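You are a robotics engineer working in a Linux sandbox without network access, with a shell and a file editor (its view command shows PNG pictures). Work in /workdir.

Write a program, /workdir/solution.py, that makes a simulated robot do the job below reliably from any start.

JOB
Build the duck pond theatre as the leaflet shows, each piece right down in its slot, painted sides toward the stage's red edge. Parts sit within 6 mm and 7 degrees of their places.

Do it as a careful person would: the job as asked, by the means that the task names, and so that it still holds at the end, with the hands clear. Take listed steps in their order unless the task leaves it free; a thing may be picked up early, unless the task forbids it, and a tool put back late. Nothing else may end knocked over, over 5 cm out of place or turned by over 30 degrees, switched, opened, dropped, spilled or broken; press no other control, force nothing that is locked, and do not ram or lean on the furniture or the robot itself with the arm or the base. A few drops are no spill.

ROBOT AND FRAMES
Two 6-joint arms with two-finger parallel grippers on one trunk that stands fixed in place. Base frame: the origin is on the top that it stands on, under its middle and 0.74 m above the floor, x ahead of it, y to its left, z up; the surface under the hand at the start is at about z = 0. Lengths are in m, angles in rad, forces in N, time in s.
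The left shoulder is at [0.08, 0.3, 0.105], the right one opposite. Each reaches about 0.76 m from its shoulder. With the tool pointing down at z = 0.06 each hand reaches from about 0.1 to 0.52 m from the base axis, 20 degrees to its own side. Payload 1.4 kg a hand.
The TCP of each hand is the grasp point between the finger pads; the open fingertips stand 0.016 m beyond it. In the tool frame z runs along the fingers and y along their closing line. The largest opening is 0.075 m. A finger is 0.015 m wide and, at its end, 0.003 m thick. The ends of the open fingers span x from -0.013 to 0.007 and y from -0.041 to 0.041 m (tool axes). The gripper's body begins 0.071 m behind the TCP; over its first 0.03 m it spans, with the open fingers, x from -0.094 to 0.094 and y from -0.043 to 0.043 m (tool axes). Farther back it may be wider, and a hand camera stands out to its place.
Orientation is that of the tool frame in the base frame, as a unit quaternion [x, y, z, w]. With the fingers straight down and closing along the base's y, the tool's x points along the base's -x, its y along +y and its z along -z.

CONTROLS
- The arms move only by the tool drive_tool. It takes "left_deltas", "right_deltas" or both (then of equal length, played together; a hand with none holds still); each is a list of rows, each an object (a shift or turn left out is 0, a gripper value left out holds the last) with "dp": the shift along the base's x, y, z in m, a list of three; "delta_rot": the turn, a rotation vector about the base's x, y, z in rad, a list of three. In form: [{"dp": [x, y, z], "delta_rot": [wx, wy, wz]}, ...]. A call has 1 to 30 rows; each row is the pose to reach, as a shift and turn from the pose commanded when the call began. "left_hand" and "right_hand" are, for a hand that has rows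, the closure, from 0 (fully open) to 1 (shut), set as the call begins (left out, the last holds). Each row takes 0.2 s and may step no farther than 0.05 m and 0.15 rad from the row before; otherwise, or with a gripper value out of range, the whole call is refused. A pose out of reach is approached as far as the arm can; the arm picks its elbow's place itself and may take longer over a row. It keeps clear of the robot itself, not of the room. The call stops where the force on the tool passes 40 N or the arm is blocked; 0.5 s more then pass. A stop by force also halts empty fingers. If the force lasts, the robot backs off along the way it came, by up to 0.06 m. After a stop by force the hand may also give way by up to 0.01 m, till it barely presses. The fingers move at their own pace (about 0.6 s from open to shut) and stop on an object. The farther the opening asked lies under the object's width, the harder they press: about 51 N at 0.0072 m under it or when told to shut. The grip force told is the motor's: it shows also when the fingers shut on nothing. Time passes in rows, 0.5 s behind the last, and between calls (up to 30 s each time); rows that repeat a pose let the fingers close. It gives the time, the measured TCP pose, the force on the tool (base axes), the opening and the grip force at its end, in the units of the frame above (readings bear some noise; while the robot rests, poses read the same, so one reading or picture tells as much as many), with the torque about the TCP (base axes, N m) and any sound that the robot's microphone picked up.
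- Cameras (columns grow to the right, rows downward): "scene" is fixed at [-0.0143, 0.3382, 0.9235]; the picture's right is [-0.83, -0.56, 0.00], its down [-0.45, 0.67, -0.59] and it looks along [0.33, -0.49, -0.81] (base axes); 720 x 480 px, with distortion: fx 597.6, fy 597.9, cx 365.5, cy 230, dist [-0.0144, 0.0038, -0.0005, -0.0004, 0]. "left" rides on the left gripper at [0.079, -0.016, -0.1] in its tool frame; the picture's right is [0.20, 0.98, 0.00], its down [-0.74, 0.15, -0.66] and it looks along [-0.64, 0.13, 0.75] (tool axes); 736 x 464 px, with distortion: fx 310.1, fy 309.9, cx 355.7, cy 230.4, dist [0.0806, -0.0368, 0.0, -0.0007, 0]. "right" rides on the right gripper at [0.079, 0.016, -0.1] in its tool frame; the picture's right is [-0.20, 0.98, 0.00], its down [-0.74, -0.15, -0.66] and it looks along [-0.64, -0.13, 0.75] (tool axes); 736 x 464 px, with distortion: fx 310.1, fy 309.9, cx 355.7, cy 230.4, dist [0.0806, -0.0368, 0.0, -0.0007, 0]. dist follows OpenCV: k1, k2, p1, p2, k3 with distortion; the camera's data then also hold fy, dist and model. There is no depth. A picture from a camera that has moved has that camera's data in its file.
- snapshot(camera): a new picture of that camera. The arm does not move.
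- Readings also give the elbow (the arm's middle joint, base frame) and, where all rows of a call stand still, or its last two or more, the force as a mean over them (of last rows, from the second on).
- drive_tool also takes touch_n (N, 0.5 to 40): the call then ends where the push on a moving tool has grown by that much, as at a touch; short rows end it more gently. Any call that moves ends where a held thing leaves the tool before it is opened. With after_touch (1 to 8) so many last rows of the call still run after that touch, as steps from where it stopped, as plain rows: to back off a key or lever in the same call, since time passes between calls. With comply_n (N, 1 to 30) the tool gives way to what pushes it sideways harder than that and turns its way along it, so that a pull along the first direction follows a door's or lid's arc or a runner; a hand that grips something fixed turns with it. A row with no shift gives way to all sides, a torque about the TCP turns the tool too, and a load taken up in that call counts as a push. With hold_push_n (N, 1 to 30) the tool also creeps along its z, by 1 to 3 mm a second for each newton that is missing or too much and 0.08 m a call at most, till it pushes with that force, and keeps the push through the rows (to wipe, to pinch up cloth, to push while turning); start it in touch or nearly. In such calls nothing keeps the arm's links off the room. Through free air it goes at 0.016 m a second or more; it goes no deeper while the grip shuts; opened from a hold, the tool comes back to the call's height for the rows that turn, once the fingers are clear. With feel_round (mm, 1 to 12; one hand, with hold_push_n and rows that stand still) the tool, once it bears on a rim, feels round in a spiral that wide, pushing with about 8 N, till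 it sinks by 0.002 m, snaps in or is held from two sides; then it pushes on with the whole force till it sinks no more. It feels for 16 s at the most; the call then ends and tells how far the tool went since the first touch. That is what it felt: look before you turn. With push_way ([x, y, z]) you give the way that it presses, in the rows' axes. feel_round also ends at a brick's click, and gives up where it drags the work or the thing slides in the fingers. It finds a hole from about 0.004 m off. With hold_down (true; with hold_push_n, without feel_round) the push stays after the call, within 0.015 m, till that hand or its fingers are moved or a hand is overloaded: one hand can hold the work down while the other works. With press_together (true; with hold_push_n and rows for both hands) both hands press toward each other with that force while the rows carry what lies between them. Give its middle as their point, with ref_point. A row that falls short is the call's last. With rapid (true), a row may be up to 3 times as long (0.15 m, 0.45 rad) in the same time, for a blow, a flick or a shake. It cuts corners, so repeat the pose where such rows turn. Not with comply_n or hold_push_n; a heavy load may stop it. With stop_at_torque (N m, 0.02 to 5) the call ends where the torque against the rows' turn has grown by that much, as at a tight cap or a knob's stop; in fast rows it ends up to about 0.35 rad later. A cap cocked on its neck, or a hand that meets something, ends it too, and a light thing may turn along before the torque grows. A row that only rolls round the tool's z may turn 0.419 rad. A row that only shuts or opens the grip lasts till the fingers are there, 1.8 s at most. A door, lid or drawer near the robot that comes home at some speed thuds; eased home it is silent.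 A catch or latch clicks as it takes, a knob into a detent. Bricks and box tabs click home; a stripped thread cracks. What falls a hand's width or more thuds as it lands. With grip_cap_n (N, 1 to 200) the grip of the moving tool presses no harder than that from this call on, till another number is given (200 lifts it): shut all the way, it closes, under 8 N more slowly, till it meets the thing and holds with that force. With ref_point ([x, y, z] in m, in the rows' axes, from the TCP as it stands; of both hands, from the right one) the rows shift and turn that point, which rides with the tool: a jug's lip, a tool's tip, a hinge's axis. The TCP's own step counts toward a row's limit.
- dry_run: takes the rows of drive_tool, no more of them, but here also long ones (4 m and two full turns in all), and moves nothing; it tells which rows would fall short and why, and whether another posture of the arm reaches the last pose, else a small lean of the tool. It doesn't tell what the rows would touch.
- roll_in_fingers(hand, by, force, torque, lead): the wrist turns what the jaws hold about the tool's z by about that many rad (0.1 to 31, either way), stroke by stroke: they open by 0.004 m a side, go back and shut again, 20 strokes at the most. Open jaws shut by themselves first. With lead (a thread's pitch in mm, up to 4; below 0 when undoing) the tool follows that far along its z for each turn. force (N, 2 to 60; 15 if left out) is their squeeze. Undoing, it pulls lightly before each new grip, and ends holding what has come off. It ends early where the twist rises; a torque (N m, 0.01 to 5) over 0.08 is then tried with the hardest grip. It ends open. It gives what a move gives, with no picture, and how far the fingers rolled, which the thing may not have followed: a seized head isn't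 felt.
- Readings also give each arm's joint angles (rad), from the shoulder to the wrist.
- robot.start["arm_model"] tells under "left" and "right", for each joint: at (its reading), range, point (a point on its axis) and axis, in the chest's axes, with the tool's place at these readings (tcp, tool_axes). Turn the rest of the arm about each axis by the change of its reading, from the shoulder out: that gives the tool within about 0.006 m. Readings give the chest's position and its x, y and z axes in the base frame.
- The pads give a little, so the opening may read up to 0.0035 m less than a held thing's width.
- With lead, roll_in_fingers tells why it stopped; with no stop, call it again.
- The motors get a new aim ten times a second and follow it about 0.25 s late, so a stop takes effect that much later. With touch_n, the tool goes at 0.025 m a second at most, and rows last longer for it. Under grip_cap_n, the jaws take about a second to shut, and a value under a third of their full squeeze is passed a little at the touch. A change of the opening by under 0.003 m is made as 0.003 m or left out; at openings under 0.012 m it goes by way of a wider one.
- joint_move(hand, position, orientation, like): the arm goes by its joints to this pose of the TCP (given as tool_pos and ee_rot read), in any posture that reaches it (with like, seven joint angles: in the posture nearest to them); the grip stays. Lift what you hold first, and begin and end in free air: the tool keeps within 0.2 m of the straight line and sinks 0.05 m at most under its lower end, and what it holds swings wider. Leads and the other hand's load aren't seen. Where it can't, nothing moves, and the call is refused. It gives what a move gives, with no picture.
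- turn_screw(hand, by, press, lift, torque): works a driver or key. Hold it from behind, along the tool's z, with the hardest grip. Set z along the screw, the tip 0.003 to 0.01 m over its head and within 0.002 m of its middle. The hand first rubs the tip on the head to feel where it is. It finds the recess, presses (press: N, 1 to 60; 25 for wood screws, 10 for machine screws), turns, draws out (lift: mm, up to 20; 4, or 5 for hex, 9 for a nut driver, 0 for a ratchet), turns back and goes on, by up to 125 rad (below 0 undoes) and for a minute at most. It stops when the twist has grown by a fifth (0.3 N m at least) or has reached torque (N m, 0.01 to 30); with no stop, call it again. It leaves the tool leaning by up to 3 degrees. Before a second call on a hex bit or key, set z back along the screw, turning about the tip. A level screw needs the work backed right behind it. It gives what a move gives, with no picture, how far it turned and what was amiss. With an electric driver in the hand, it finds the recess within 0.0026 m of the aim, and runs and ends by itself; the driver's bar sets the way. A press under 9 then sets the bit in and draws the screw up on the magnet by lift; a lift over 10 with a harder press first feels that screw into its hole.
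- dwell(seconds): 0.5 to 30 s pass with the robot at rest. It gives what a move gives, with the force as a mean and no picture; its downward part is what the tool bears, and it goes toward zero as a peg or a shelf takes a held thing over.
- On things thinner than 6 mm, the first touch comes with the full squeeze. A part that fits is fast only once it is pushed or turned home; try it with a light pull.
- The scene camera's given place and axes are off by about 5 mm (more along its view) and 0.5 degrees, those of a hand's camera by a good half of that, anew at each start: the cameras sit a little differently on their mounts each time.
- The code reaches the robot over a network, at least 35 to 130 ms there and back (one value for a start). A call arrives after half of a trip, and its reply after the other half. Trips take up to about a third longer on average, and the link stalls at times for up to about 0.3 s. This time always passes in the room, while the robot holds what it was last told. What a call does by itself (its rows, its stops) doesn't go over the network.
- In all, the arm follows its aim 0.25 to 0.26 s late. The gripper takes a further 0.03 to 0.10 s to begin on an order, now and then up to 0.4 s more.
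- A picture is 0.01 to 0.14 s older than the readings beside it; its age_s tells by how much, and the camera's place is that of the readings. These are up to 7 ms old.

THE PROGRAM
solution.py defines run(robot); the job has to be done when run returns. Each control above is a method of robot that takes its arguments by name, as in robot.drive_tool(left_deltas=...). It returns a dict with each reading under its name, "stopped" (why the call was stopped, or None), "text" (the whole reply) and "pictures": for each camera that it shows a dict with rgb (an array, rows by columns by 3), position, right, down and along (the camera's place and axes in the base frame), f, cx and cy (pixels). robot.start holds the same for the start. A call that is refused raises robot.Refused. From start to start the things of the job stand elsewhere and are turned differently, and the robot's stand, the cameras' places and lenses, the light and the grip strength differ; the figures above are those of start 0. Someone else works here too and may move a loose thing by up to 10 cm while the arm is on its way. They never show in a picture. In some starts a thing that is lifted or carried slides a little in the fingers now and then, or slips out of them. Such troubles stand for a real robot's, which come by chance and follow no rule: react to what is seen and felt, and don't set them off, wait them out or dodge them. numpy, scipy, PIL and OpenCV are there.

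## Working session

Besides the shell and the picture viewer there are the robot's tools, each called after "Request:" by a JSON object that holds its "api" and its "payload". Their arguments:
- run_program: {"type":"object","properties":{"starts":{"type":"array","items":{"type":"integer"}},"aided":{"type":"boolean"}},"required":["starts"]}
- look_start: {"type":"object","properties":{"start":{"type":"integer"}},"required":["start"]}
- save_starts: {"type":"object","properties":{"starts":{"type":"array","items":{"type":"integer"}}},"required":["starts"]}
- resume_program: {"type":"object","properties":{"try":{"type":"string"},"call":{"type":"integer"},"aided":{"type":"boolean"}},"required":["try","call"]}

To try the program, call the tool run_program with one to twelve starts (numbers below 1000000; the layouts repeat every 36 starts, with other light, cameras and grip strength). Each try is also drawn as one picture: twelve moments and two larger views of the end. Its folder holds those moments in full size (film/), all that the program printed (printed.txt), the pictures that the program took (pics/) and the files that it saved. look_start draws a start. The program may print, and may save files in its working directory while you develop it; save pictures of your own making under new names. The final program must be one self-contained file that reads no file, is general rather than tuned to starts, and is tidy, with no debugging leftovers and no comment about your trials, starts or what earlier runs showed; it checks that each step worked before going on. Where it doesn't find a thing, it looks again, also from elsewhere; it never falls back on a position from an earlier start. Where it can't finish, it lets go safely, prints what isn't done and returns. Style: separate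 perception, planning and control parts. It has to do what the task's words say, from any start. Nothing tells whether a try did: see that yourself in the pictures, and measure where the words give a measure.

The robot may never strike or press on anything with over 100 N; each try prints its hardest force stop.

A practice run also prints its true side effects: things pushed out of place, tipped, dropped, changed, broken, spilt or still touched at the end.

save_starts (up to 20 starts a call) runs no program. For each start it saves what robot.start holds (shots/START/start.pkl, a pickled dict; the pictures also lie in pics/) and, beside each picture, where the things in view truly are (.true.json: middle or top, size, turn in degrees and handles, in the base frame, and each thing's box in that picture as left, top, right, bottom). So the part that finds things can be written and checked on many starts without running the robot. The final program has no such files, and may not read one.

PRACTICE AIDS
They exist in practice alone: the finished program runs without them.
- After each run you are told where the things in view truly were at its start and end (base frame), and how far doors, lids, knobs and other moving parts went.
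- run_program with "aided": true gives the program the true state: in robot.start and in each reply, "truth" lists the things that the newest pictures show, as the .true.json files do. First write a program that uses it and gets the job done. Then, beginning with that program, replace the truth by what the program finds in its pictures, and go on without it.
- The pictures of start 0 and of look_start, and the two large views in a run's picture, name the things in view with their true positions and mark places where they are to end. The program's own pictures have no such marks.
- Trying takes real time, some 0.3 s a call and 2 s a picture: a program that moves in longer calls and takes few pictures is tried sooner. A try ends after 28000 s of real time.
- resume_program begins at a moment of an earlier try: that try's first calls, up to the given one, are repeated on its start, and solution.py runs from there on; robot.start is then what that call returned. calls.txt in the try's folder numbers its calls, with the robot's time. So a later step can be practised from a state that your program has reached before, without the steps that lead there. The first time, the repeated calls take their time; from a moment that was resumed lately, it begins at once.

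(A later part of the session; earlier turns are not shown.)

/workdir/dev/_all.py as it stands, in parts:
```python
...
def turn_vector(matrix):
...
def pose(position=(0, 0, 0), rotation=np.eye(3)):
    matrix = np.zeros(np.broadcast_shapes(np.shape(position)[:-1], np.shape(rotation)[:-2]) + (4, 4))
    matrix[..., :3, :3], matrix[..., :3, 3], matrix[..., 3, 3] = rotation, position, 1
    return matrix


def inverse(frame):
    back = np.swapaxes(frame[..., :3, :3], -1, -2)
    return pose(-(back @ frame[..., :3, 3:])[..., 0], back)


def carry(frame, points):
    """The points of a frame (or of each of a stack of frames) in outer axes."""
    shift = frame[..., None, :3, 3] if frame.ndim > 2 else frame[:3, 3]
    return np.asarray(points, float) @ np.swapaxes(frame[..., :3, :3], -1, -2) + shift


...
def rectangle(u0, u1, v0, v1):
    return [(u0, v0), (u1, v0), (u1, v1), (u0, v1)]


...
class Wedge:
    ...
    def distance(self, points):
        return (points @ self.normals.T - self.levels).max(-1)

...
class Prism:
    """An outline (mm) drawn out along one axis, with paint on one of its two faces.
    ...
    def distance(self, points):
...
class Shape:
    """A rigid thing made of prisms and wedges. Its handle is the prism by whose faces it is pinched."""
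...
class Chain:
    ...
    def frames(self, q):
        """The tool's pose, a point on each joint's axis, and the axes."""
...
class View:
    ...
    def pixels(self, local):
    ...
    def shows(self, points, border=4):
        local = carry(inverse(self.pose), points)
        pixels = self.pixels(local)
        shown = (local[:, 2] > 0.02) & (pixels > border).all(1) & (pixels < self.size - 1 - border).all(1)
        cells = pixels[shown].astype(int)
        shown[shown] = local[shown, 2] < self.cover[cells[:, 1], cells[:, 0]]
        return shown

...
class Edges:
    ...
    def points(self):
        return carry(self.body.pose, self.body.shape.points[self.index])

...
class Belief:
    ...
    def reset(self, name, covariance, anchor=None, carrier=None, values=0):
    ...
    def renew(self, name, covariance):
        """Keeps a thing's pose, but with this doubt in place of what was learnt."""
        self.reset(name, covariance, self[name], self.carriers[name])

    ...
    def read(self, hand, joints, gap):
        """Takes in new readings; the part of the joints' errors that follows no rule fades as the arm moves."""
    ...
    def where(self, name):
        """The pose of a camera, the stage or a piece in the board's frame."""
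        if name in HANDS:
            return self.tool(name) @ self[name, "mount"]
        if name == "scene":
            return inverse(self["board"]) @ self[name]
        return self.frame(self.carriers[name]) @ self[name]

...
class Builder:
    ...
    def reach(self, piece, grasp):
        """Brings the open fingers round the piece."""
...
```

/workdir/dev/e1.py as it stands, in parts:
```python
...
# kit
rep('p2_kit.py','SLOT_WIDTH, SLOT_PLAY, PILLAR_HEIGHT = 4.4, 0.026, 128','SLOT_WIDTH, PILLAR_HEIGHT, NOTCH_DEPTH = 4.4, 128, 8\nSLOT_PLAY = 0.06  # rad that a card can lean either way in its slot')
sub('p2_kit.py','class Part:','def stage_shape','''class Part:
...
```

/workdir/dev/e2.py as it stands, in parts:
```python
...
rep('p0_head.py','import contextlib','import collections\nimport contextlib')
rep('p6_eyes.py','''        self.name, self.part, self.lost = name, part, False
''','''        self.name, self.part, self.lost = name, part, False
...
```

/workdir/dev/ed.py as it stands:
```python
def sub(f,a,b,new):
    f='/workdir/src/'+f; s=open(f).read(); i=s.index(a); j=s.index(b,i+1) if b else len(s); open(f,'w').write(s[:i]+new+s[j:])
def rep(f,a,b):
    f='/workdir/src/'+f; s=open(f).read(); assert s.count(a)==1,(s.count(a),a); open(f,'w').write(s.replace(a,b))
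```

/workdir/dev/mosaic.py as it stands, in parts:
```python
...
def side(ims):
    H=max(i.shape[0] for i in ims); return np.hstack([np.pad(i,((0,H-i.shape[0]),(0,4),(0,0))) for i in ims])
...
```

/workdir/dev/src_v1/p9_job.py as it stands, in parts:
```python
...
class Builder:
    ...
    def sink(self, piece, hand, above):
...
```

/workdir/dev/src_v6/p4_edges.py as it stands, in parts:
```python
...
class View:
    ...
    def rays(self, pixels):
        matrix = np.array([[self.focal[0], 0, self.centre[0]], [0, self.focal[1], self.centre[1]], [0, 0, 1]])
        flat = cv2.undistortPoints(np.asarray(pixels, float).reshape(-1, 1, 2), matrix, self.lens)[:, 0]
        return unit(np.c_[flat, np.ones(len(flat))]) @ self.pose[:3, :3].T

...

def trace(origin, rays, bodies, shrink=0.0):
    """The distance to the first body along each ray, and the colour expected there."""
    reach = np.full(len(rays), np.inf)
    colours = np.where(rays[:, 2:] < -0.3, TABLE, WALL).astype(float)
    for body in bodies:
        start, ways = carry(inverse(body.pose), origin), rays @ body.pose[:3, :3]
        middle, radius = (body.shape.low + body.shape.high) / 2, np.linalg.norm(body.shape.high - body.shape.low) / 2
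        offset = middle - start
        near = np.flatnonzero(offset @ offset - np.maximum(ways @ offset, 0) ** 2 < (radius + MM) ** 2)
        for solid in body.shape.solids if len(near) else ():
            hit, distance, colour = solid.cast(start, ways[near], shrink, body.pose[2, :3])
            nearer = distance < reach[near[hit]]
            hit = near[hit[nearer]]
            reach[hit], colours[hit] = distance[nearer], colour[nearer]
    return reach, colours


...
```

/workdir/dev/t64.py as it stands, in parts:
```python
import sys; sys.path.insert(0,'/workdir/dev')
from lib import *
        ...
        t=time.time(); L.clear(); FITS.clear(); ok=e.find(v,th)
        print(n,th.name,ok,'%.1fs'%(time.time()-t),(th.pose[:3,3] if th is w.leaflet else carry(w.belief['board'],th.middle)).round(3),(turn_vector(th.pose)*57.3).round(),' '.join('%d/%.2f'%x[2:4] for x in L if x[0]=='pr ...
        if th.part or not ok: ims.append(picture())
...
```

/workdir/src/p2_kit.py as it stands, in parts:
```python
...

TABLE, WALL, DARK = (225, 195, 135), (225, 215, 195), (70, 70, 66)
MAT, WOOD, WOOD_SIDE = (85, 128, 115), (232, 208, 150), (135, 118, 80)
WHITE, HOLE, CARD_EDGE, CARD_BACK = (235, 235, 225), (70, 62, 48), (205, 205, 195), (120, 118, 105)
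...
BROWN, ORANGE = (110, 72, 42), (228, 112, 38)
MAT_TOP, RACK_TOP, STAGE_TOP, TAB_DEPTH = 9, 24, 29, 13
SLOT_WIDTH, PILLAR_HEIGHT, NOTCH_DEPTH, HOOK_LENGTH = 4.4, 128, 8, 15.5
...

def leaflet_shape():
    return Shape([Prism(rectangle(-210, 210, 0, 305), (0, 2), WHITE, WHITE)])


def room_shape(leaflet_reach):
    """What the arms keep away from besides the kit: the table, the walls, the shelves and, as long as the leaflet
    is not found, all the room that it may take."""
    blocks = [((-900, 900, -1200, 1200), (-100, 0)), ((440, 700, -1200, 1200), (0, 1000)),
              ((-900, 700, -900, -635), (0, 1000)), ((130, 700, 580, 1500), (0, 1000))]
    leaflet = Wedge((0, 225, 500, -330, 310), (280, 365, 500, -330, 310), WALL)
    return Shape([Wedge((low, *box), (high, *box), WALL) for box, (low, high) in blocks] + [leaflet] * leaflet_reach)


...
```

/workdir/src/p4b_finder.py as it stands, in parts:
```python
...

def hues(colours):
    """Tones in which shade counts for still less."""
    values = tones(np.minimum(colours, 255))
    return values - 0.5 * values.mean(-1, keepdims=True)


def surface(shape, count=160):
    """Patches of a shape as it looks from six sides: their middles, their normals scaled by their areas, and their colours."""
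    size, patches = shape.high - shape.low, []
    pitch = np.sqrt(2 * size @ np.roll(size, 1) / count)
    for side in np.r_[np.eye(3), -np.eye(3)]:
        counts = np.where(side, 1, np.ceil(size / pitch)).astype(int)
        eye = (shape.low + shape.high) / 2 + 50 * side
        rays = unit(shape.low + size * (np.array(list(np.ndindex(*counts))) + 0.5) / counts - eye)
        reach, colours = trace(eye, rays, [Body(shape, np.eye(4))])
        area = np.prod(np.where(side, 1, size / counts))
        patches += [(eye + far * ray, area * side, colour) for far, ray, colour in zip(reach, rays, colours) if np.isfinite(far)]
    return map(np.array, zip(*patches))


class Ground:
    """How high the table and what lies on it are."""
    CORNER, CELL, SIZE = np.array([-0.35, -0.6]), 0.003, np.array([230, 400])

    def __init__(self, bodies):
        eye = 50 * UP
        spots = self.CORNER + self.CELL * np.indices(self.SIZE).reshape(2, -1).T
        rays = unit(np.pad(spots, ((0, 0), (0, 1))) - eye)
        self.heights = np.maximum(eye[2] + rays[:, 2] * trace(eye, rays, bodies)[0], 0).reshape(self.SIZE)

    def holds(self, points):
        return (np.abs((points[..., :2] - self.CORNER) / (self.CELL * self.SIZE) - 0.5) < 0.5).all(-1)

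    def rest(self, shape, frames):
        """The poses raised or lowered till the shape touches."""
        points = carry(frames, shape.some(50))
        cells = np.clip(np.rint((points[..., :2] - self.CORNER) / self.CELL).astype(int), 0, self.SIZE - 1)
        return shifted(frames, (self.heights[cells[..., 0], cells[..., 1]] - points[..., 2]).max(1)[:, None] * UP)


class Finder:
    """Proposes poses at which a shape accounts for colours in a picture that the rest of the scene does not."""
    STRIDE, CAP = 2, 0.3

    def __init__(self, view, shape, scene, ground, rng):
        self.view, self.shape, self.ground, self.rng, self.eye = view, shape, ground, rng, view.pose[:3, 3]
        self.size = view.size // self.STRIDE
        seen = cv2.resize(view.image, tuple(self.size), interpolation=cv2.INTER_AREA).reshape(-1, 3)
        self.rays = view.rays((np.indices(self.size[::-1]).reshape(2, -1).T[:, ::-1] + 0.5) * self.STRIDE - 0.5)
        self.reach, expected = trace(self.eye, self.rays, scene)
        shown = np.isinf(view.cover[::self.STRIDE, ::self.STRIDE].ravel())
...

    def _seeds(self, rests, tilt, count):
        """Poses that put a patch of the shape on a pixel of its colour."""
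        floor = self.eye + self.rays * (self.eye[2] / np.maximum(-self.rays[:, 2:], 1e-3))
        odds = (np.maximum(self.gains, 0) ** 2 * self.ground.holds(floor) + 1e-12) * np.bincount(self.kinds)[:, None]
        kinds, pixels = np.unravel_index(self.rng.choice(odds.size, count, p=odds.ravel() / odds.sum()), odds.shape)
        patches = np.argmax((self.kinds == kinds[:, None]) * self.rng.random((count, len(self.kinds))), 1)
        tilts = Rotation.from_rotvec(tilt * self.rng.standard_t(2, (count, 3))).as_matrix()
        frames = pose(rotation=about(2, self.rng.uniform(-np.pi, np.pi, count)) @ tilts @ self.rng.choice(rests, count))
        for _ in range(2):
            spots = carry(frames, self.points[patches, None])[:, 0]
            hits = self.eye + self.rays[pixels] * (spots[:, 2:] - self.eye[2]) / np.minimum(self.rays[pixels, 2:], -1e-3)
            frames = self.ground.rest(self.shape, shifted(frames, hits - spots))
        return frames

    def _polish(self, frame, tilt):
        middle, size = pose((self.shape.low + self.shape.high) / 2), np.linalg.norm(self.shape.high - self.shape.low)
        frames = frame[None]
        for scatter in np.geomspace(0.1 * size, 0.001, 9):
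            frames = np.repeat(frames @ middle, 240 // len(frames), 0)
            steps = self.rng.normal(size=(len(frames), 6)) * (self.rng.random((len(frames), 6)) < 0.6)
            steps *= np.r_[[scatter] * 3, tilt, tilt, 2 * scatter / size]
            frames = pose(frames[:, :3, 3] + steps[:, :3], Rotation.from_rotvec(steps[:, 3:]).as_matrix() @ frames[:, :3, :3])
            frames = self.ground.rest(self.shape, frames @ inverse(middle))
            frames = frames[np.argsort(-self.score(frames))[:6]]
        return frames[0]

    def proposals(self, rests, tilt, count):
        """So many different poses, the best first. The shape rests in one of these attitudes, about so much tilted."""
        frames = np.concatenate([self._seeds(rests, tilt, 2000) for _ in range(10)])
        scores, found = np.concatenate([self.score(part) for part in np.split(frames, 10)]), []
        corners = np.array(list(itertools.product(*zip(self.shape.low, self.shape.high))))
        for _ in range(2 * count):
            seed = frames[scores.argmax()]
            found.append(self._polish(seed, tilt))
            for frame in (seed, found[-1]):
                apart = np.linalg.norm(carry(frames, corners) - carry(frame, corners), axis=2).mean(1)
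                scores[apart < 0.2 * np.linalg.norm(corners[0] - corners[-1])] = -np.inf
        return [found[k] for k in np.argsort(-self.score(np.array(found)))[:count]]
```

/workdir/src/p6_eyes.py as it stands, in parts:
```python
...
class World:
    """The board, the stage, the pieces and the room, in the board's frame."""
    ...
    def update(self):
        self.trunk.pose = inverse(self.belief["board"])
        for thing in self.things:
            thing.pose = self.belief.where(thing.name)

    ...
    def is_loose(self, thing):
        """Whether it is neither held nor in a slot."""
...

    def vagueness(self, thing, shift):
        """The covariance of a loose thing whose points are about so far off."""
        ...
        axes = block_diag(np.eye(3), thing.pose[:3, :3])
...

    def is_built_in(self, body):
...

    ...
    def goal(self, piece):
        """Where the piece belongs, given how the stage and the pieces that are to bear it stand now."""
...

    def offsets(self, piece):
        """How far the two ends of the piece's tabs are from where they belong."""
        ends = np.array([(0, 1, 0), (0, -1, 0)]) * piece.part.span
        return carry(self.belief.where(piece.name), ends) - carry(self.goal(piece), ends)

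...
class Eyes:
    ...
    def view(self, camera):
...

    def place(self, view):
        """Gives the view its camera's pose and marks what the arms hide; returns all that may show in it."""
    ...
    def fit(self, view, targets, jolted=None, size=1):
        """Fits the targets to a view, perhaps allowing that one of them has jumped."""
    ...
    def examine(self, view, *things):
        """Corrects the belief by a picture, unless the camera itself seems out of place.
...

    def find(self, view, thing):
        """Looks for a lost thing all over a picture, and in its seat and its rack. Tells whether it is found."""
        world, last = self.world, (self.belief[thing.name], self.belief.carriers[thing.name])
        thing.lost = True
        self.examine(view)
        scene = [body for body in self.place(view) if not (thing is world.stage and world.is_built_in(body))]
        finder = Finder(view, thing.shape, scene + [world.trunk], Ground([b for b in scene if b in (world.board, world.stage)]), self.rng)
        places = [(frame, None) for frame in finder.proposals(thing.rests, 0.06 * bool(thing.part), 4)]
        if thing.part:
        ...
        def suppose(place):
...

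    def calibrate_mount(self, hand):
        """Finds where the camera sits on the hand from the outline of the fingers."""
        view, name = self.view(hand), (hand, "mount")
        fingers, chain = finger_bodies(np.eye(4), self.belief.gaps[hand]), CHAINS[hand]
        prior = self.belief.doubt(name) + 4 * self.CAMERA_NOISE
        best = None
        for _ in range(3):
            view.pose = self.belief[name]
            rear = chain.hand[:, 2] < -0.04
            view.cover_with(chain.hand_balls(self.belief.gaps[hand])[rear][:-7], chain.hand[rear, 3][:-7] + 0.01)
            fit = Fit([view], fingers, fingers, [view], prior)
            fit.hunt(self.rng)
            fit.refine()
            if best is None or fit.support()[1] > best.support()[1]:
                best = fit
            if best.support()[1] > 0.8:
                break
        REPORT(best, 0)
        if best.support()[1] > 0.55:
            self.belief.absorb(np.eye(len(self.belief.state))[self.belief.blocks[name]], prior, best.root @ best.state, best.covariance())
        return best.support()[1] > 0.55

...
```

View /workdir/pics/a.png

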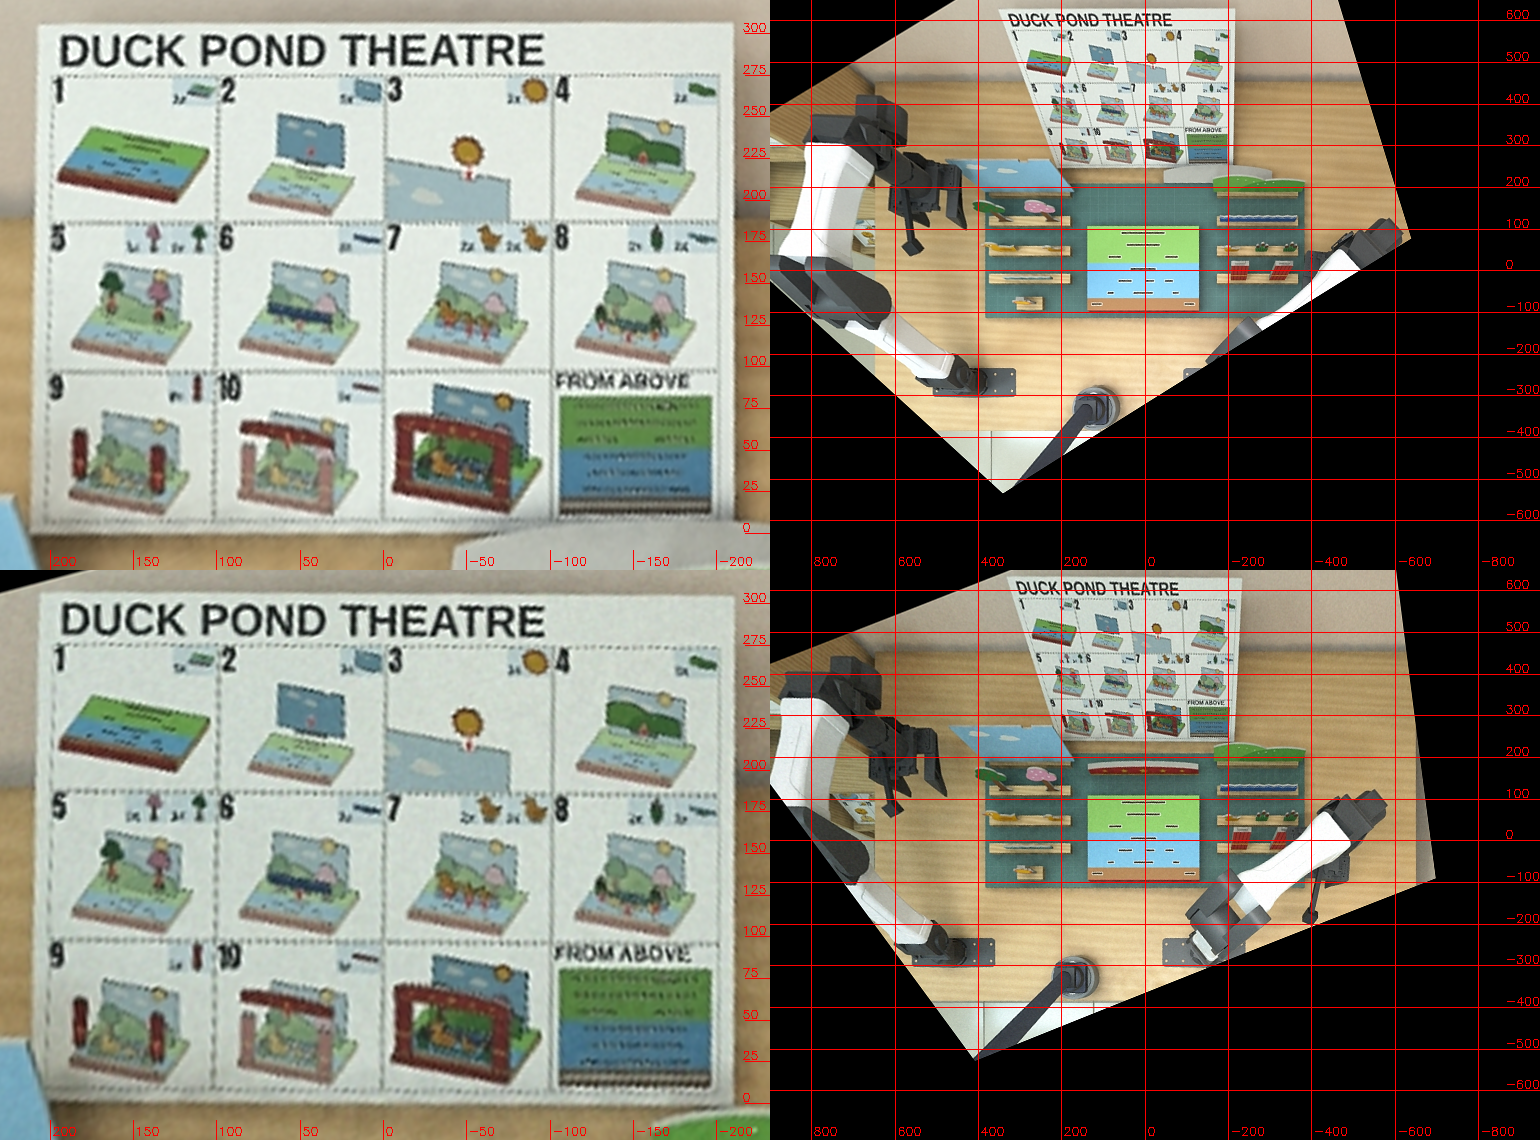

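```bash
cd /workdir; cat > /tmp/e.py <<'E'
import sys; sys.path.insert(0,'/workdir/dev')
from ed import *
sub('p2_kit.py','def leaflet_shape','def room_shape','''def leaflet_shape():
    """With the boldest patches of its print."""
    green, blue = (65, 110, 40), (70, 110, 140)
    patches = [(rectangle(-197, -105.5, 50.5, 81.5), green), (rectangle(-197, -105.5, 21, 50.5), blue),
               (rectangle(-197, -105.5, 10, 21), BROWN), ([(177, 244), (104, 229), (113, 213), (186, 228)], green),
               ([(-1, 226), (-76, 211.5), (-76, 187.5), (-1, 187.5)], (125, 150, 165))]
    return Shape([Prism(rectangle(-210, 210, 0, 305), (0, 2), (180, 185, 180), WHITE, decals=patches)])


''')
rep('p2_kit.py','''TABLE, WALL, DARK = (225, 195, 135), (225, 215, 195), (70, 70, 66)''','''TABLE, WALL, DARK = (225, 195, 135), (205, 192, 175), (70, 70, 66)''')
rep('p2_kit.py','''MAT_TOP, RACK_TOP''','''TABLE_REACH = np.array([450, 650])
MAT_TOP, RACK_TOP''')
rep('p4_edges.py','''def trace(origin''','''def floor(origin, rays):
    """Where rays meet the table's plane; far off for those that do not sink."""
    return origin + rays * origin[2] / np.maximum(-rays[:, 2:], 1e-4)


def trace(origin''')
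rep('p4_edges.py','''np.where(rays[:, 2:] < -0.3, TABLE, WALL).astype(float)''','''np.where((np.abs(floor(origin, rays)[:, :2]) < TABLE_REACH * MM).all(1)[:, None], TABLE, WALL).astype(float)''')
rep('p4b_finder.py','''    """How high the table and what lies on it are."""
    CORNER, CELL, SIZE = np.array([-0.35, -0.6]), 0.003, np.array([230, 400])
''','''    """How high the table and what lies on it are, between the robot's feet and the leaflet."""
    CORNER, CELL, SIZE = np.array([-0.18, -0.6]), 0.003, np.array([180, 400])
''')
rep('p4b_finder.py','''        floor = self.eye + self.rays * (self.eye[2] / np.maximum(-self.rays[:, 2:], 1e-3))
        odds = (np.maximum(self.gains, 0) ** 2 * self.ground.holds(floor) + 1e-12) * np.bincount(self.kinds)[:, None]
''','''        odds = np.maximum(self.gains, 0) ** 2 * self.ground.holds(floor(self.eye, self.rays)) * np.bincount(self.kinds)[:, None] + 1e-12
''')
rep('p4b_finder.py','''            hits = self.eye + self.rays[pixels] * (spots[:, 2:] - self.eye[2]) / np.minimum(self.rays[pixels, 2:], -1e-3)
''','''            hits = self.eye + (floor(self.eye, self.rays[pixels]) - self.eye) * (1 - spots[:, 2:] / self.eye[2])
''')
sub('p6_eyes.py','    def find(self','    def calibrate_mount','''    def suppose(self, thing, frame, carrier, doubt):
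        """Takes a thing to be at a pose in the board's frame; a loose one within about this distance."""
        self.belief.reset(thing.name, World.TIPPED, inverse(self.belief.frame(carrier)) @ frame, carrier)
        self.world.update()
        if self.world.is_loose(thing):
            self.belief.renew(thing.name, self.world.vagueness(thing, doubt))

    def find(self, view, thing):
        """Looks for a lost thing all over a picture, and in its seat and its rack. Tells whether it is found."""
        world, last, options = self.world, thing.pose, []
        thing.lost = True
        self.examine(view)
        scene = [body for body in self.place(view) if not (thing is world.stage and world.is_built_in(body))]
        finder = Finder(view, thing.shape, scene, Ground([body for body in scene if body in (world.board, world.stage)]), self.rng)
        places = [(frame, None) for frame in finder.proposals(thing.rests, 0.06 * bool(thing.part), 5)]
        if thing.part:
            places += [(thing.part.rack, None), (world.goal(thing), thing.part.rests_on[0] if thing.part.hangs else "stage")]
        thing.lost = False
        for frame, carrier in places:
            self.suppose(thing, frame, carrier, 0.01 * np.linalg.norm(frame[:3, 3] - view.pose[:3, 3]))
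            count, share = self.fit(view, [world.board, thing]).supports[thing]
            SAY("proposal", thing.name, count, share, thing.middle * 1000, turn_vector(thing.pose) * 57.3)
            options.append((np.sqrt(count) * (share - self.GOOD), thing.pose, carrier))
        lead, frame, carrier = max(options, key=lambda option: option[0])
        self.suppose(thing, frame, carrier, 0.003)
        if lead < 0.9 or not self.examine(view, thing).get(thing):
            self.suppose(thing, last, None, 0.003)
            thing.lost = True
        return not thing.lost

''')
E
python3 /tmp/e.py; python3 dev/t64.py 6 10 15 16 && echo ok
```

```text
6 leaflet True 3.7s [ 0.249 -0.002  0.001] [-0. 30. -1.] 385/0.80 385/0.80 385/0.80 383/0.65  [531.37   0.96 712.16   0.81 386.65   0.59]
6 arch True 2.8s [ 0.541 -0.061  0.032] [  -7.    0. -179.] 40/0.35 59/0.95 59/0.95 60/0.94 108/0.09 94/0.12 [0.548, -0.073, 0.02] [507.95   0.96 712.17   0.81  59.29   0.95]
10 leaflet True 3.1s [ 0.248 -0.     0.001] [ 0. 28.  0.] 435/0.91 435/0.91 435/0.91 435/0.91  [809.19   0.93 683.     0.86 434.69   0.9 ]
10 arch False 2.5s [ 0.495 -0.115  0.028] [0. 0. 0.] 37/0.25 57/0.15 15/0.59 19/0.35 134/0.01 156/0.08 [0.554, -0.284, 0.01] [764.11   0.93 156.71   0.08]
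15 leaflet False 3.8s [0.25 0.   0.  ] [ 0. 28.  0.] 386/0.86 386/0.85 386/0.85 386/0.86  [796.03   0.9  626.     0.9 ]
15 arch False 2.6s [ 0.443 -0.156  0.029] [0. 0. 0.] 227/0.39 204/0.48 74/0.11 92/0.21 122/0.00 113/0.09 [0.498, -0.288, 0.02] [769.66   0.9  113.45   0.09]
16 leaflet True 3.4s [ 0.231 -0.084  0.001] [-1. 30.  3.] 366/0.63 368/0.71 368/0.71 406/0.11  [647.5    0.93 672.9    0.9  364.93   0.69]
16 arch False 2.7s [ 0.438 -0.166  0.029] [0. 0. 0.] 127/0.13 92/0.03 21/0.33 39/0.30 197/0.04 141/0.07 [0.471, -0.176, 0.029] [638.49   0.92 141.54   0.07]
okTraceback (most recent call last):
  File "/tmp/e.py", line 14, in <module>
    rep('p2_kit.py','''MAT_TOP, RACK_TOP''','''TABLE_REACH = np.array([450, 650])
    ~~~^^^^^^^^^^^^^^^^^^^^^^^^^^^^^^^^^^^^^^^^^^^^^^^^^^^^^^^^^^^^^^^^^^^^^^^^^^
    MAT_TOP, RACK_TOP''')
    ^^^^^^^^^^^^^^^^^^^^^
  File "/workdir/dev/ed.py", line 4, in rep
    f='/workdir/src/'+f; s=open(f).read(); assert s.count(a)==1,(s.count(a),a); open(f,'w').write(s.replace(a,b))
                                                  ^^^^^^^^^^^^^
AssertionError: (2, 'MAT_TOP, RACK_TOP')
```

```bash
cd /workdir; python3 - <<'E'
s=open('/tmp/e.py').read()
i=s.index("sub('p2_kit.py','def leaflet_shape'"); j=s.index("rep('p2_kit.py','''MAT_TOP, RACK_TOP'''")
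s=s[:i]+s[j:]
s=s.replace("""'''MAT_TOP, RACK_TOP''','''TABLE_REACH = np.array([450, 650])
MAT_TOP, RACK_TOP'''""","""'''MAT_TOP, RACK_TOP, STAGE''','''TABLE_REACH = np.array([450, 650])
MAT_TOP, RACK_TOP, STAGE'''""")
exec(s)
E
python3 dev/t64.py 6 10 15 16 && echo ok
```

```text
6 leaflet True 3.9s [0.239 0.003 0.01 ] [-0. 28.  1.] 228/0.52 228/0.53 233/0.36 227/0.66 224/0.39  [532.2    0.96 712.17   0.82 227.24   0.65]
6 arch True 2.9s [ 0.536 -0.062  0.041] [  -7.    9. -175.] 60/0.93 58/0.93 59/0.96 49/0.94 58/0.95 208/0.00 93/0.11 [0.548, -0.073, 0.02] [504.91   0.96 712.17   0.81  59.92   0.94]
10 leaflet True 3.1s [ 0.248 -0.     0.001] [-0. 28.  0.] 254/0.86 254/0.86 254/0.86 254/0.86 245/0.21  [809.18   0.93 683.     0.87 254.11   0.86]
10 arch True 2.9s [ 0.55  -0.292  0.033] [ -42.   16. -166.] 104/0.29 83/0.17 47/0.81 85/0.51 43/0.54 136/0.00 156/0.09 [0.554, -0.284, 0.01] [810.21   0.93 683.     0.87  62.87   0.75]
15 leaflet True 3.2s [ 0.248 -0.001  0.001] [-0. 28.  0.] 219/0.20 212/0.76 212/0.75 212/0.76 210/0.76  [796.02   0.9  626.     0.9  212.89   0.76]
15 arch True 3.0s [0.636 0.039 0.024] [ 55. -63.  81.] 31/0.31 59/0.24 37/0.21 49/0.70 39/0.88 185/0.00 114/0.09 [0.498, -0.288, 0.02] [796.03   0.9  626.     0.9   39.47   0.88]
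16 leaflet False 2.9s [0.25 0.   0.  ] [ 0. 28.  0.] 190/0.38 180/0.25 197/0.60 180/0.20 247/0.09  [630.5    0.95 247.5    0.09]
16 arch False 2.7s [ 0.438 -0.166  0.029] [0. 0. 0.] 83/0.32 82/0.33 81/0.29 77/0.37 74/0.39 199/0.04 142/0.06 [0.471, -0.176, 0.029] [638.49   0.92 142.55   0.06]
ok
```

View /workdir/pics/a.png

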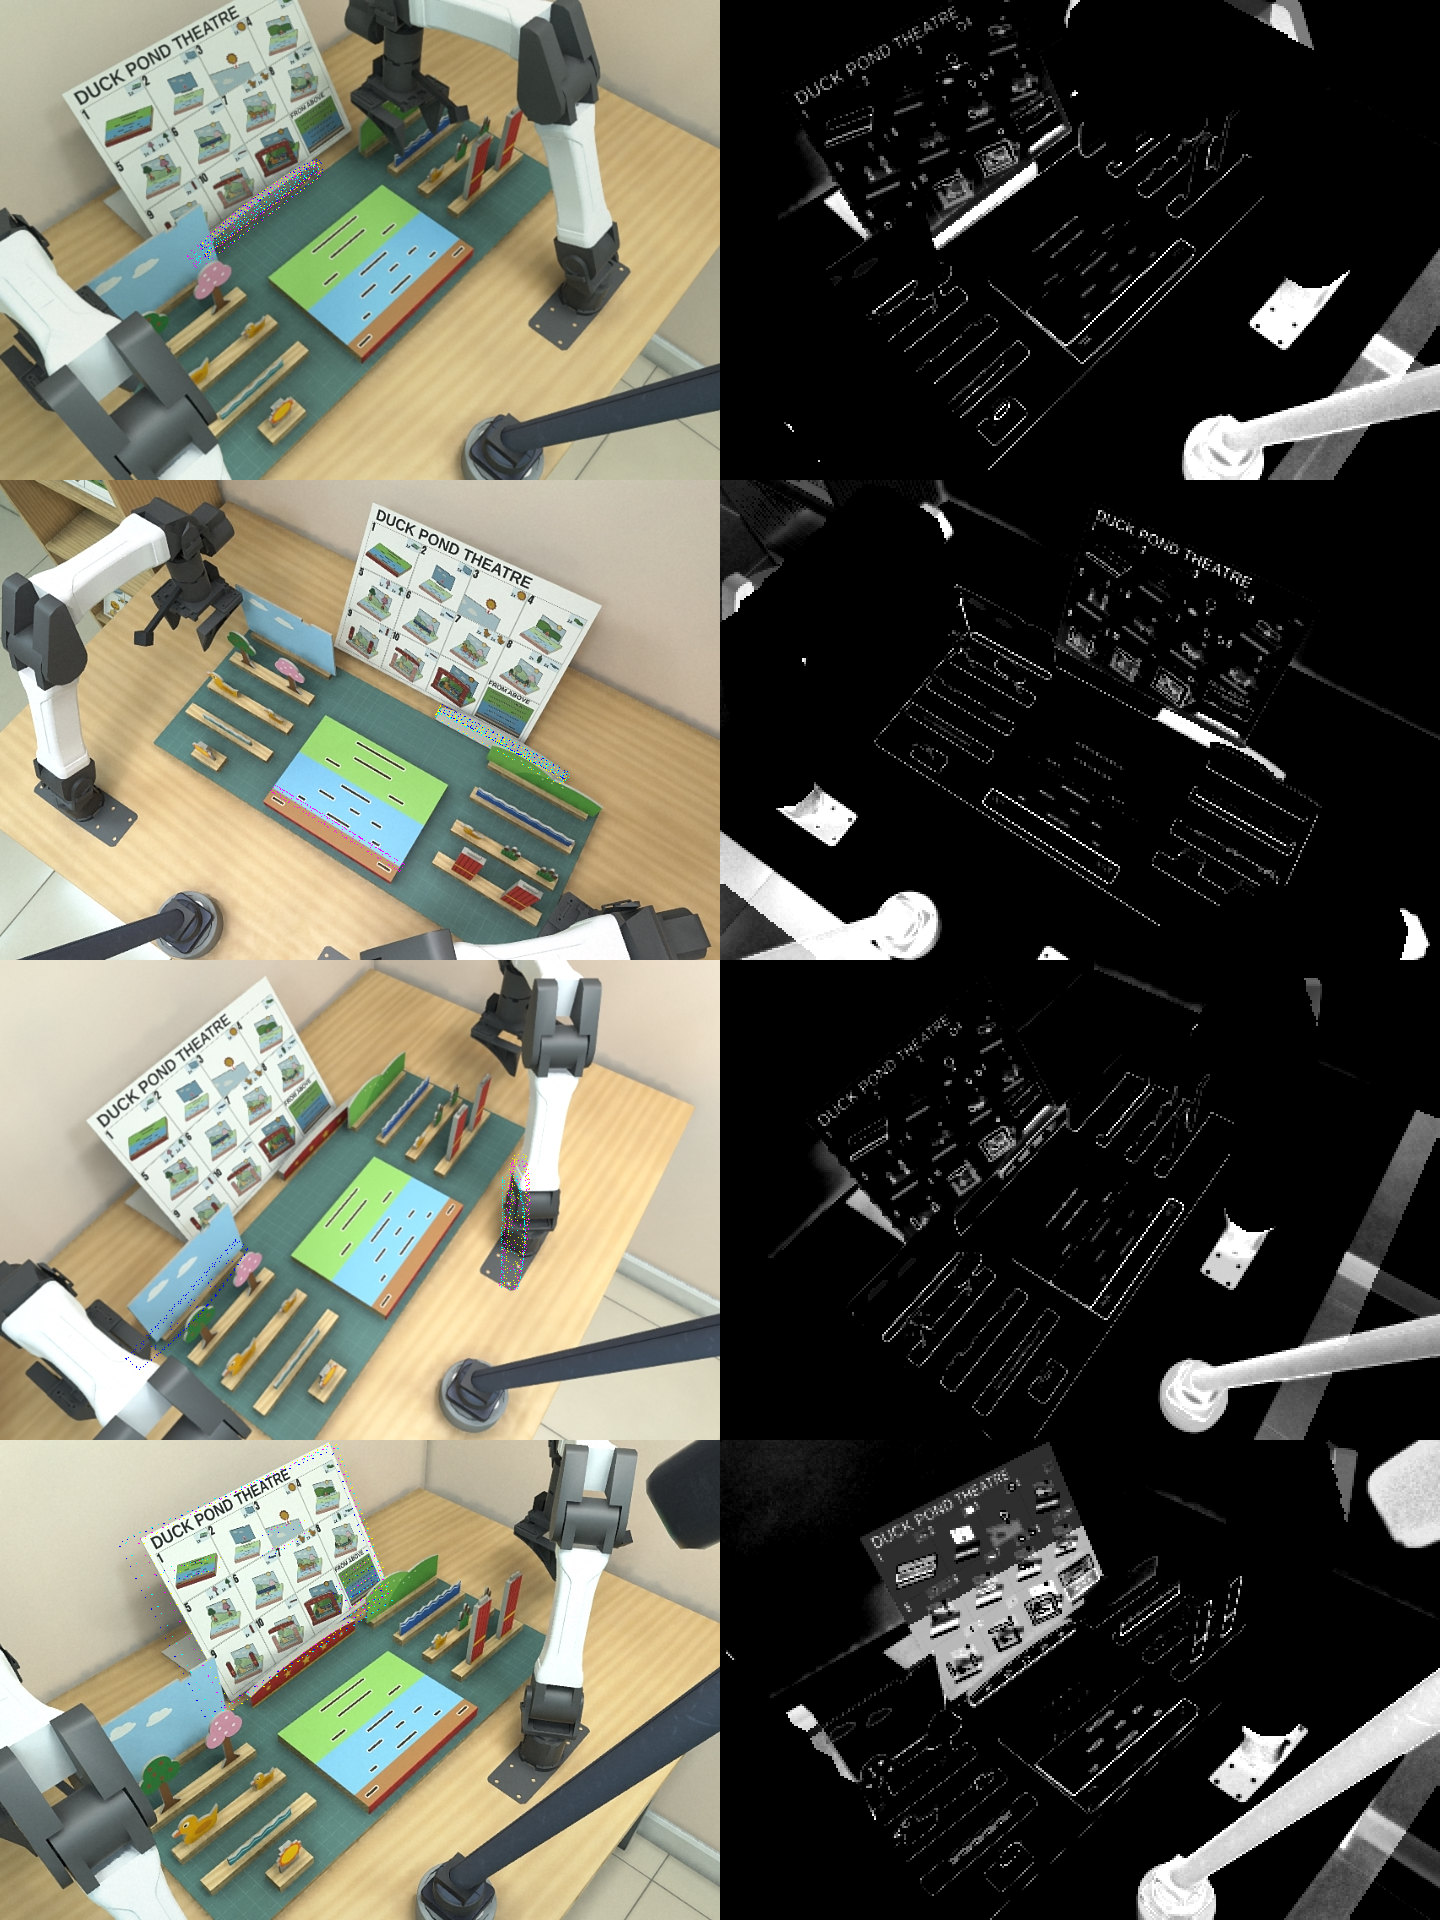

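```bash
cd /workdir; cat > /tmp/e.py <<'E'
import sys; sys.path.insert(0,'/workdir/dev')
from ed import *
sub('p4b_finder.py','def hues','def surface','''def hues(colours):
    """Colours as shares of their sum, with a little of their brightness."""
    values = np.minimum(colours, 255) + 6.0
    total = values.sum(-1, keepdims=True)
    return np.concatenate([values / total - 1 / 3, 0.05 * np.log(total)], -1)


def misfit(seen, expected):
    """How far hues are from those expected, from 0 to 1; strong ones vary more."""
    return np.minimum(np.linalg.norm(seen - expected, axis=-1) / (0.07 + 0.36 * np.linalg.norm(expected[..., :3], axis=-1)), 1)


''')
sub('p4b_finder.py','    STRIDE, CAP','    def _seeds','''    STRIDE = 2

    def __init__(self, view, shape, scene, ground, rng):
        self.view, self.shape, self.ground, self.rng, self.eye = view, shape, ground, rng, view.pose[:3, 3]
        self.size = view.size // self.STRIDE
        seen = cv2.resize(view.image, tuple(self.size), interpolation=cv2.INTER_AREA).reshape(-1, 3)
        self.rays = view.rays((np.indices(self.size[::-1]).reshape(2, -1).T[:, ::-1] + 0.5) * self.STRIDE - 0.5)
        self.reach, expected = trace(self.eye, self.rays, scene)
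        shown = np.isinf(view.cover[::self.STRIDE, ::self.STRIDE].ravel()) & ground.holds(floor(self.eye, self.rays), 0.15)
        known = shown & np.isfinite(self.reach) & (seen.max(1) < 250)
        ratios = np.r_[seen[known] / expected[known], [(1, 1, 1)]]
        tint = np.median(ratios / ratios.mean(1, keepdims=True), 0) * np.median(ratios)
        self.points, self.areas, colours = surface(shape)
        palette, self.kinds = np.unique(colours.round(-1), axis=0, return_inverse=True)
        self.gains = shown * (self._unexplained(seen, expected, tint, shown) - misfit(hues(seen), hues(palette * tint)[:, None]))

    def _unexplained(self, seen, expected, tint, shown):
        """How far each pixel is from any blend of the colours that the scene should have there or next to it.
        Large areas are taken to have the colour that most of them shows."""
        palette, kinds = np.unique(expected.round(-1), axis=0, return_inverse=True)
        areas = [seen[shown & (kinds == kind)] for kind in range(len(palette))]
        usual = hues(np.array([np.median(area, 0) if len(area) > 1500 else colour * tint for area, colour in zip(areas, palette)]))
        low, high = (spread_out(usual[kinds].reshape(*self.size[::-1], 4), np.ones((3, 3))).reshape(-1, 4) for spread_out in (cv2.erode, cv2.dilate))
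        return misfit(hues(seen), np.clip(hues(seen), low, high))

    def score(self, frames):
        """For a stack of poses, about what share of the shape accounts for something."""
        offsets = carry(frames, self.points) - self.eye
        lengths = np.linalg.norm(offsets, axis=2)
        facing = np.maximum(-(carry(pose(rotation=frames[:, :3, :3]), self.areas) * offsets).sum(2) / lengths, 0)
        cells = (self.view.pixels(offsets @ self.view.pose[:3, :3]) + 0.5) // self.STRIDE
        inside = ((cells >= 0) & (cells < self.size)).all(2)
        index = np.where(inside, cells @ (1, self.size[0]), 0).astype(int)
        gains = facing * inside * (lengths < self.reach[index] + 0.004) * self.gains[self.kinds, index]
        return gains.sum(1) / (facing.sum(1) + 0.05 * np.abs(self.areas).sum()) * self.ground.holds(frames[:, :3, 3])

    def _likelihood(self, frames, rests):
        """The score, less for poses that are tilted from all attitudes of rest."""
        tilts = np.linalg.norm(frames[:, None, 2, :3] - rests[:, 2], axis=2).min(1)
        return self.score(frames) * (0.75 + 0.25 / (1 + tilts / 0.1))

''')
rep('p4b_finder.py','''    def holds(self, points):
        return (np.abs((points[..., :2] - self.CORNER) / (self.CELL * self.SIZE) - 0.5) < 0.5).all(-1)
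''','''    def holds(self, points, beyond=0.0):
        """Whether they are over it, or no farther than this beyond its far side."""
        return ((points[..., :2] > self.CORNER) & (points[..., :2] < self.CORNER + self.CELL * self.SIZE + (beyond, 0))).all(-1)
''')
rep('p4b_finder.py','np.array([180, 400])','np.array([160, 400])')
rep('p4b_finder.py','''** 2 * self.ground.holds(floor(self.eye, self.rays)) * np''','** 2 * np')
rep('p4b_finder.py','def _polish(self, frame, tilt)','def _polish(self, frame, rests, tilt)')
rep('p4b_finder.py','np.argsort(-self.score(frames))[:6]','np.argsort(-self._likelihood(frames, rests))[:6]')
rep('p4b_finder.py','self.score(part) for','self._likelihood(part, rests) for')
rep('p4b_finder.py','self._polish(seed, tilt)','self._polish(seed, rests, tilt)')
rep('p4b_finder.py','-self.score(np.array(found))','-self._likelihood(np.array(found), rests)')
rep('p2_kit.py','(180, 185, 180), WHITE, decals','(195, 200, 195), WHITE, decals')
sub('p6_eyes.py','        finder = Finder(view','    def calibrate_mount','''        finder = Finder(view, thing.shape, scene, Ground([world.board, world.stage][:1 + bool(thing.part)]), self.rng)
        proposals = [] if thing is world.leaflet else finder.proposals(thing.rests, 0.06 * bool(thing.part), 4)
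        thing.lost = False
        for frame, carrier in [(frame, None) for frame in proposals] + world.usual_places(thing):
            self.suppose(thing, frame, carrier, 0.01 * np.linalg.norm(frame[:3, 3] - view.pose[:3, 3]))
            count, share = self.fit(view, [world.board, thing]).supports[thing]
            colours = 1 if thing is world.leaflet else finder.score(thing.pose[None])[0]
            SAY("proposal", thing.name, count, share, colours, thing.middle * 1000, turn_vector(thing.pose) * 57.3)
            options.append((np.sqrt(count) * (share - self.GOOD) * np.clip(colours / 0.2, 0, 1), thing.pose, carrier))
        lead, frame, carrier = max(options, key=lambda option: option[0])
        self.suppose(thing, frame, carrier, 0.003)
        if lead < 0.9 or not self.examine(view, thing).get(thing):
            self.suppose(thing, last, None, 0.003)
            thing.lost = True
        return not thing.lost

''')
rep('p6_eyes.py','''    def offsets(self, piece):''','''    def usual_places(self, thing):
        """Where a lost thing is likely to be, each with what would carry it there."""
        if thing.part:
            return [(thing.part.rack, None), (self.goal(thing), thing.part.rests_on[0] if thing.part.hangs else "stage")]
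        if thing is self.leaflet:
            return [(pose((0.24, y, 0), thing.rests[0]), None) for y in np.arange(-0.12, 0.121, 0.02)]
        return [(thing.pose, None)]

    def offsets(self, piece):''')
E
python3 /tmp/e.py; sed -i "s#'%d/%.2f'%x\[2:4\] for x in L if x\[0\]=='proposal')#'%d/%.2f/%.2f'%x[2:5] for x in L if x[0]=='proposal' and x[3]>0.3)#" dev/t64.py; python3 dev/t64.py 6 10 15 16 0 1 2 3 4 7 9 11 23 && echo ok
```

```text
6 leaflet True 3.6s [ 0.248 -0.    -0.   ] [-0. 28.  0.] 188/0.36/1.00 264/0.68/1.00 264/0.68/1.00 264/0.68/1.00 264/0.68/1.00 265/0.68/1.00 266/0.35/1.00  [531.4    0.96 712.15   0.82 265.59   0.69]
6 arch True 2.8s [ 0.545 -0.064  0.026] [ -10.   -0. -179.] 59/0.80/0.15 106/0.35/0.37 62/0.79/0.16 107/0.35/0.33 [0.548, -0.073, 0.02] [527.16   0.96 712.16   0.82  33.33   0.94]
10 leaflet True 3.7s [ 0.249 -0.     0.   ] [-0. 28.  0.] 298/0.87/1.00 298/0.87/1.00 298/0.88/1.00 298/0.87/1.00 298/0.88/1.00 298/0.88/1.00 286/0.42/1.00 279/0.32/1.00 267/0.39/1.00 267/0.40/1.00  [810.18   0.93 683.     0.87 298.16   0.88]
10 arch False 2.3s [ 0.495 -0.115  0.028] [0. 0. 0.] 70/0.50/0.07 73/0.34/0.09 [0.554, -0.284, 0.01] [764.09   0.93 156.7    0.08]
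15 leaflet True 3.5s [ 0.248  0.    -0.   ] [-0. 28.  0.] 239/0.40/1.00 254/0.74/1.00 255/0.73/1.00 255/0.73/1.00 255/0.73/1.00 255/0.73/1.00 253/0.32/1.00  [795.79   0.9  626.     0.9  255.33   0.73]
15 arch True 2.5s [ 0.49  -0.267  0.044] [ 6. -4.  1.] 113/0.89/0.19 100/0.74/0.15 45/0.52/0.02 69/0.67/0.12 [0.498, -0.288, 0.02] [795.79   0.89 626.     0.9  112.99   0.9 ]
16 leaflet False 3.4s [0.25 0.   0.  ] [ 0. 28.  0.] 237/0.58/1.00 237/0.57/1.00 237/0.57/1.00 237/0.57/1.00 237/0.56/1.00  [647.49   0.93 248.74   0.15]
16 arch False 2.3s [ 0.438 -0.166  0.029] [0. 0. 0.]  [0.471, -0.176, 0.029] [638.49   0.92 142.55   0.06]
0 leaflet True 3.3s [ 0.247 -0.054 -0.   ] [-0. 28. -0.] 235/0.34/1.00 246/0.78/1.00 246/0.78/1.00 246/0.78/1.00 246/0.78/1.00 246/0.77/1.00 245/0.41/1.00 244/0.36/1.00  [746.68   0.91 615.     0.89 246.6    0.78]
0 arch True 2.6s [ 0.442 -0.16   0.038] [ 1. -3.  0.] 180/0.95/0.40 168/0.92/0.39 181/0.95/0.40 194/0.82/0.31 179/0.89/0.37 [0.439, -0.16, 0.029] [744.66   0.9  615.     0.89 180.81   0.95]
1 leaflet True 3.3s [ 0.237  0.026 -0.   ] [-0. 28.  0.] 229/0.35/1.00 233/0.30/1.00 234/0.34/1.00 243/0.34/1.00 247/0.80/1.00 247/0.80/1.00 247/0.80/1.00 246/0.80/1.00 246/0.80/1.00 248/0.40/1.00 253/0.32/1.00  [616.61   0.94 630.42   0.89 246.9    0.8 ]
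1 arch True 2.5s [ 0.435 -0.174  0.029] [-0.  1. -0.] 183/0.88/0.51 184/0.88/0.51 104/0.38/0.36 102/0.62/0.36 180/0.95/0.48 [0.439, -0.16, 0.029] [614.67   0.94 630.42   0.89 182.66   0.95]
2 leaflet True 3.5s [ 0.242  0.026 -0.   ] [ 0. 28. -1.] 241/0.33/1.00 237/0.32/1.00 246/0.32/1.00 259/0.40/1.00 267/0.80/1.00 267/0.79/1.00 267/0.80/1.00 267/0.80/1.00 266/0.80/1.00 267/0.49/1.00 269/0.31/1.00  [788.42   0.97 687.21   0.87 265.95   0.8 ]
2 arch True 2.5s [ 0.441 -0.163  0.03 ] [0. 2. 0.] 201/0.86/0.50 201/0.86/0.50 198/0.79/0.55 197/0.78/0.55 201/0.86/0.50 [0.439, -0.16, 0.029] [784.43   0.97 687.21   0.87 200.8    0.85]
3 leaflet True 3.3s [ 0.229 -0.007 -0.   ] [-0. 28.  1.] 216/0.41/1.00 227/0.41/1.00 232/0.40/1.00 227/0.47/1.00 256/0.83/1.00 256/0.83/1.00 256/0.83/1.00 256/0.83/1.00 256/0.83/1.00 259/0.37/1.00 261/0.30/1.00  [789.14   0.98 688.7    0.88 256.01   0.83]
3 arch True 2.6s [ 0.441 -0.171  0.032] [0. 1. 0.] 200/0.86/0.51 200/0.87/0.50 201/0.86/0.50 184/0.72/0.52 200/0.86/0.51 [0.439, -0.16, 0.029] [789.15   0.98 688.7    0.88 200.55   0.85]
4 leaflet True 3.4s [ 0.237 -0.059 -0.   ] [-0. 28.  2.] 225/0.30/1.00 225/0.65/1.00 225/0.67/1.00 225/0.66/1.00 225/0.65/1.00 225/0.65/1.00 235/0.31/1.00  [543.2    0.97 636.84   0.87 225.27   0.65]
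4 arch True 2.5s [ 0.434 -0.165  0.031] [0. 2. 0.] 187/0.81/0.51 187/0.81/0.50 102/0.52/0.36 202/0.55/0.32 187/0.82/0.52 [0.439, -0.16, 0.029] [544.23   0.97 636.83   0.87 187.19   0.82]
7 leaflet True 3.5s [ 0.229 -0.013 -0.   ] [-0. 28.  1.] 199/0.30/1.00 223/0.67/1.00 223/0.66/1.00 223/0.67/1.00 223/0.67/1.00 223/0.66/1.00 223/0.65/1.00  [643.31   0.97 623.51   0.91 223.04   0.65]
7 arch True 2.5s [ 0.431 -0.221  0.031] [0. 1. 0.] 185/0.81/0.50 185/0.78/0.53 19/0.35/0.00 172/0.39/0.26 185/0.81/0.50 [0.439, -0.21, 0.029] [643.13   0.97 623.5    0.92 185.23   0.81]
9 leaflet True 3.8s [ 0.232 -0.043 -0.   ] [ 0. 28. -1.] 134/0.40/1.00 167/0.75/1.00 167/0.75/1.00 167/0.76/1.00 167/0.76/1.00 167/0.76/1.00 167/0.76/1.00 176/0.32/1.00  [460.53   0.92 167.55   0.76]
9 arch True 3.2s [ 0.415 -0.057  0.061] [15. -5.  6.] 35/0.31/0.17 42/0.98/0.14 24/0.57/0.14 43/0.95/0.11 [0.439, -0.06, 0.029] [460.74   0.92  43.     0.95]
11 leaflet True 2.8s [ 0.242 -0.002 -0.   ] [ 0. 28. -0.] 80/0.89/1.00 80/0.89/1.00 80/0.89/1.00 80/0.89/1.00 80/0.89/1.00 80/0.88/1.00 80/0.88/1.00 80/0.88/1.00 80/0.88/1.00 80/0.88/1.00 72/0.38/1.00  [234.97   0.79 201.     0.75  80.16   0.89]
11 arch True 2.3s [ 0.429 -0.107  0.081] [  10.   41. -157.] 18/0.65/0.22 20/0.85/0.18 24/0.83/0.13 14/0.71/0.14 23/0.91/0.08 [0.489, -0.11, 0.029] [234.93   0.79 201.     0.75  18.5    0.79]
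23 leaflet False 3.0s [0.25 0.   0.  ] [ 0. 28.  0.] 224/0.55/1.00 224/0.56/1.00 224/0.55/1.00 224/0.54/1.00 225/0.54/1.00  [579.63   0.95 225.03   0.54]
23 arch True 2.4s [ 0.483 -0.179  0.031] [0. 2. 0.] 190/0.78/0.48 89/0.43/0.47 190/0.78/0.43 [0.489, -0.16, 0.029] [575.09   0.95 642.82   0.93 189.47   0.78]
ok
```

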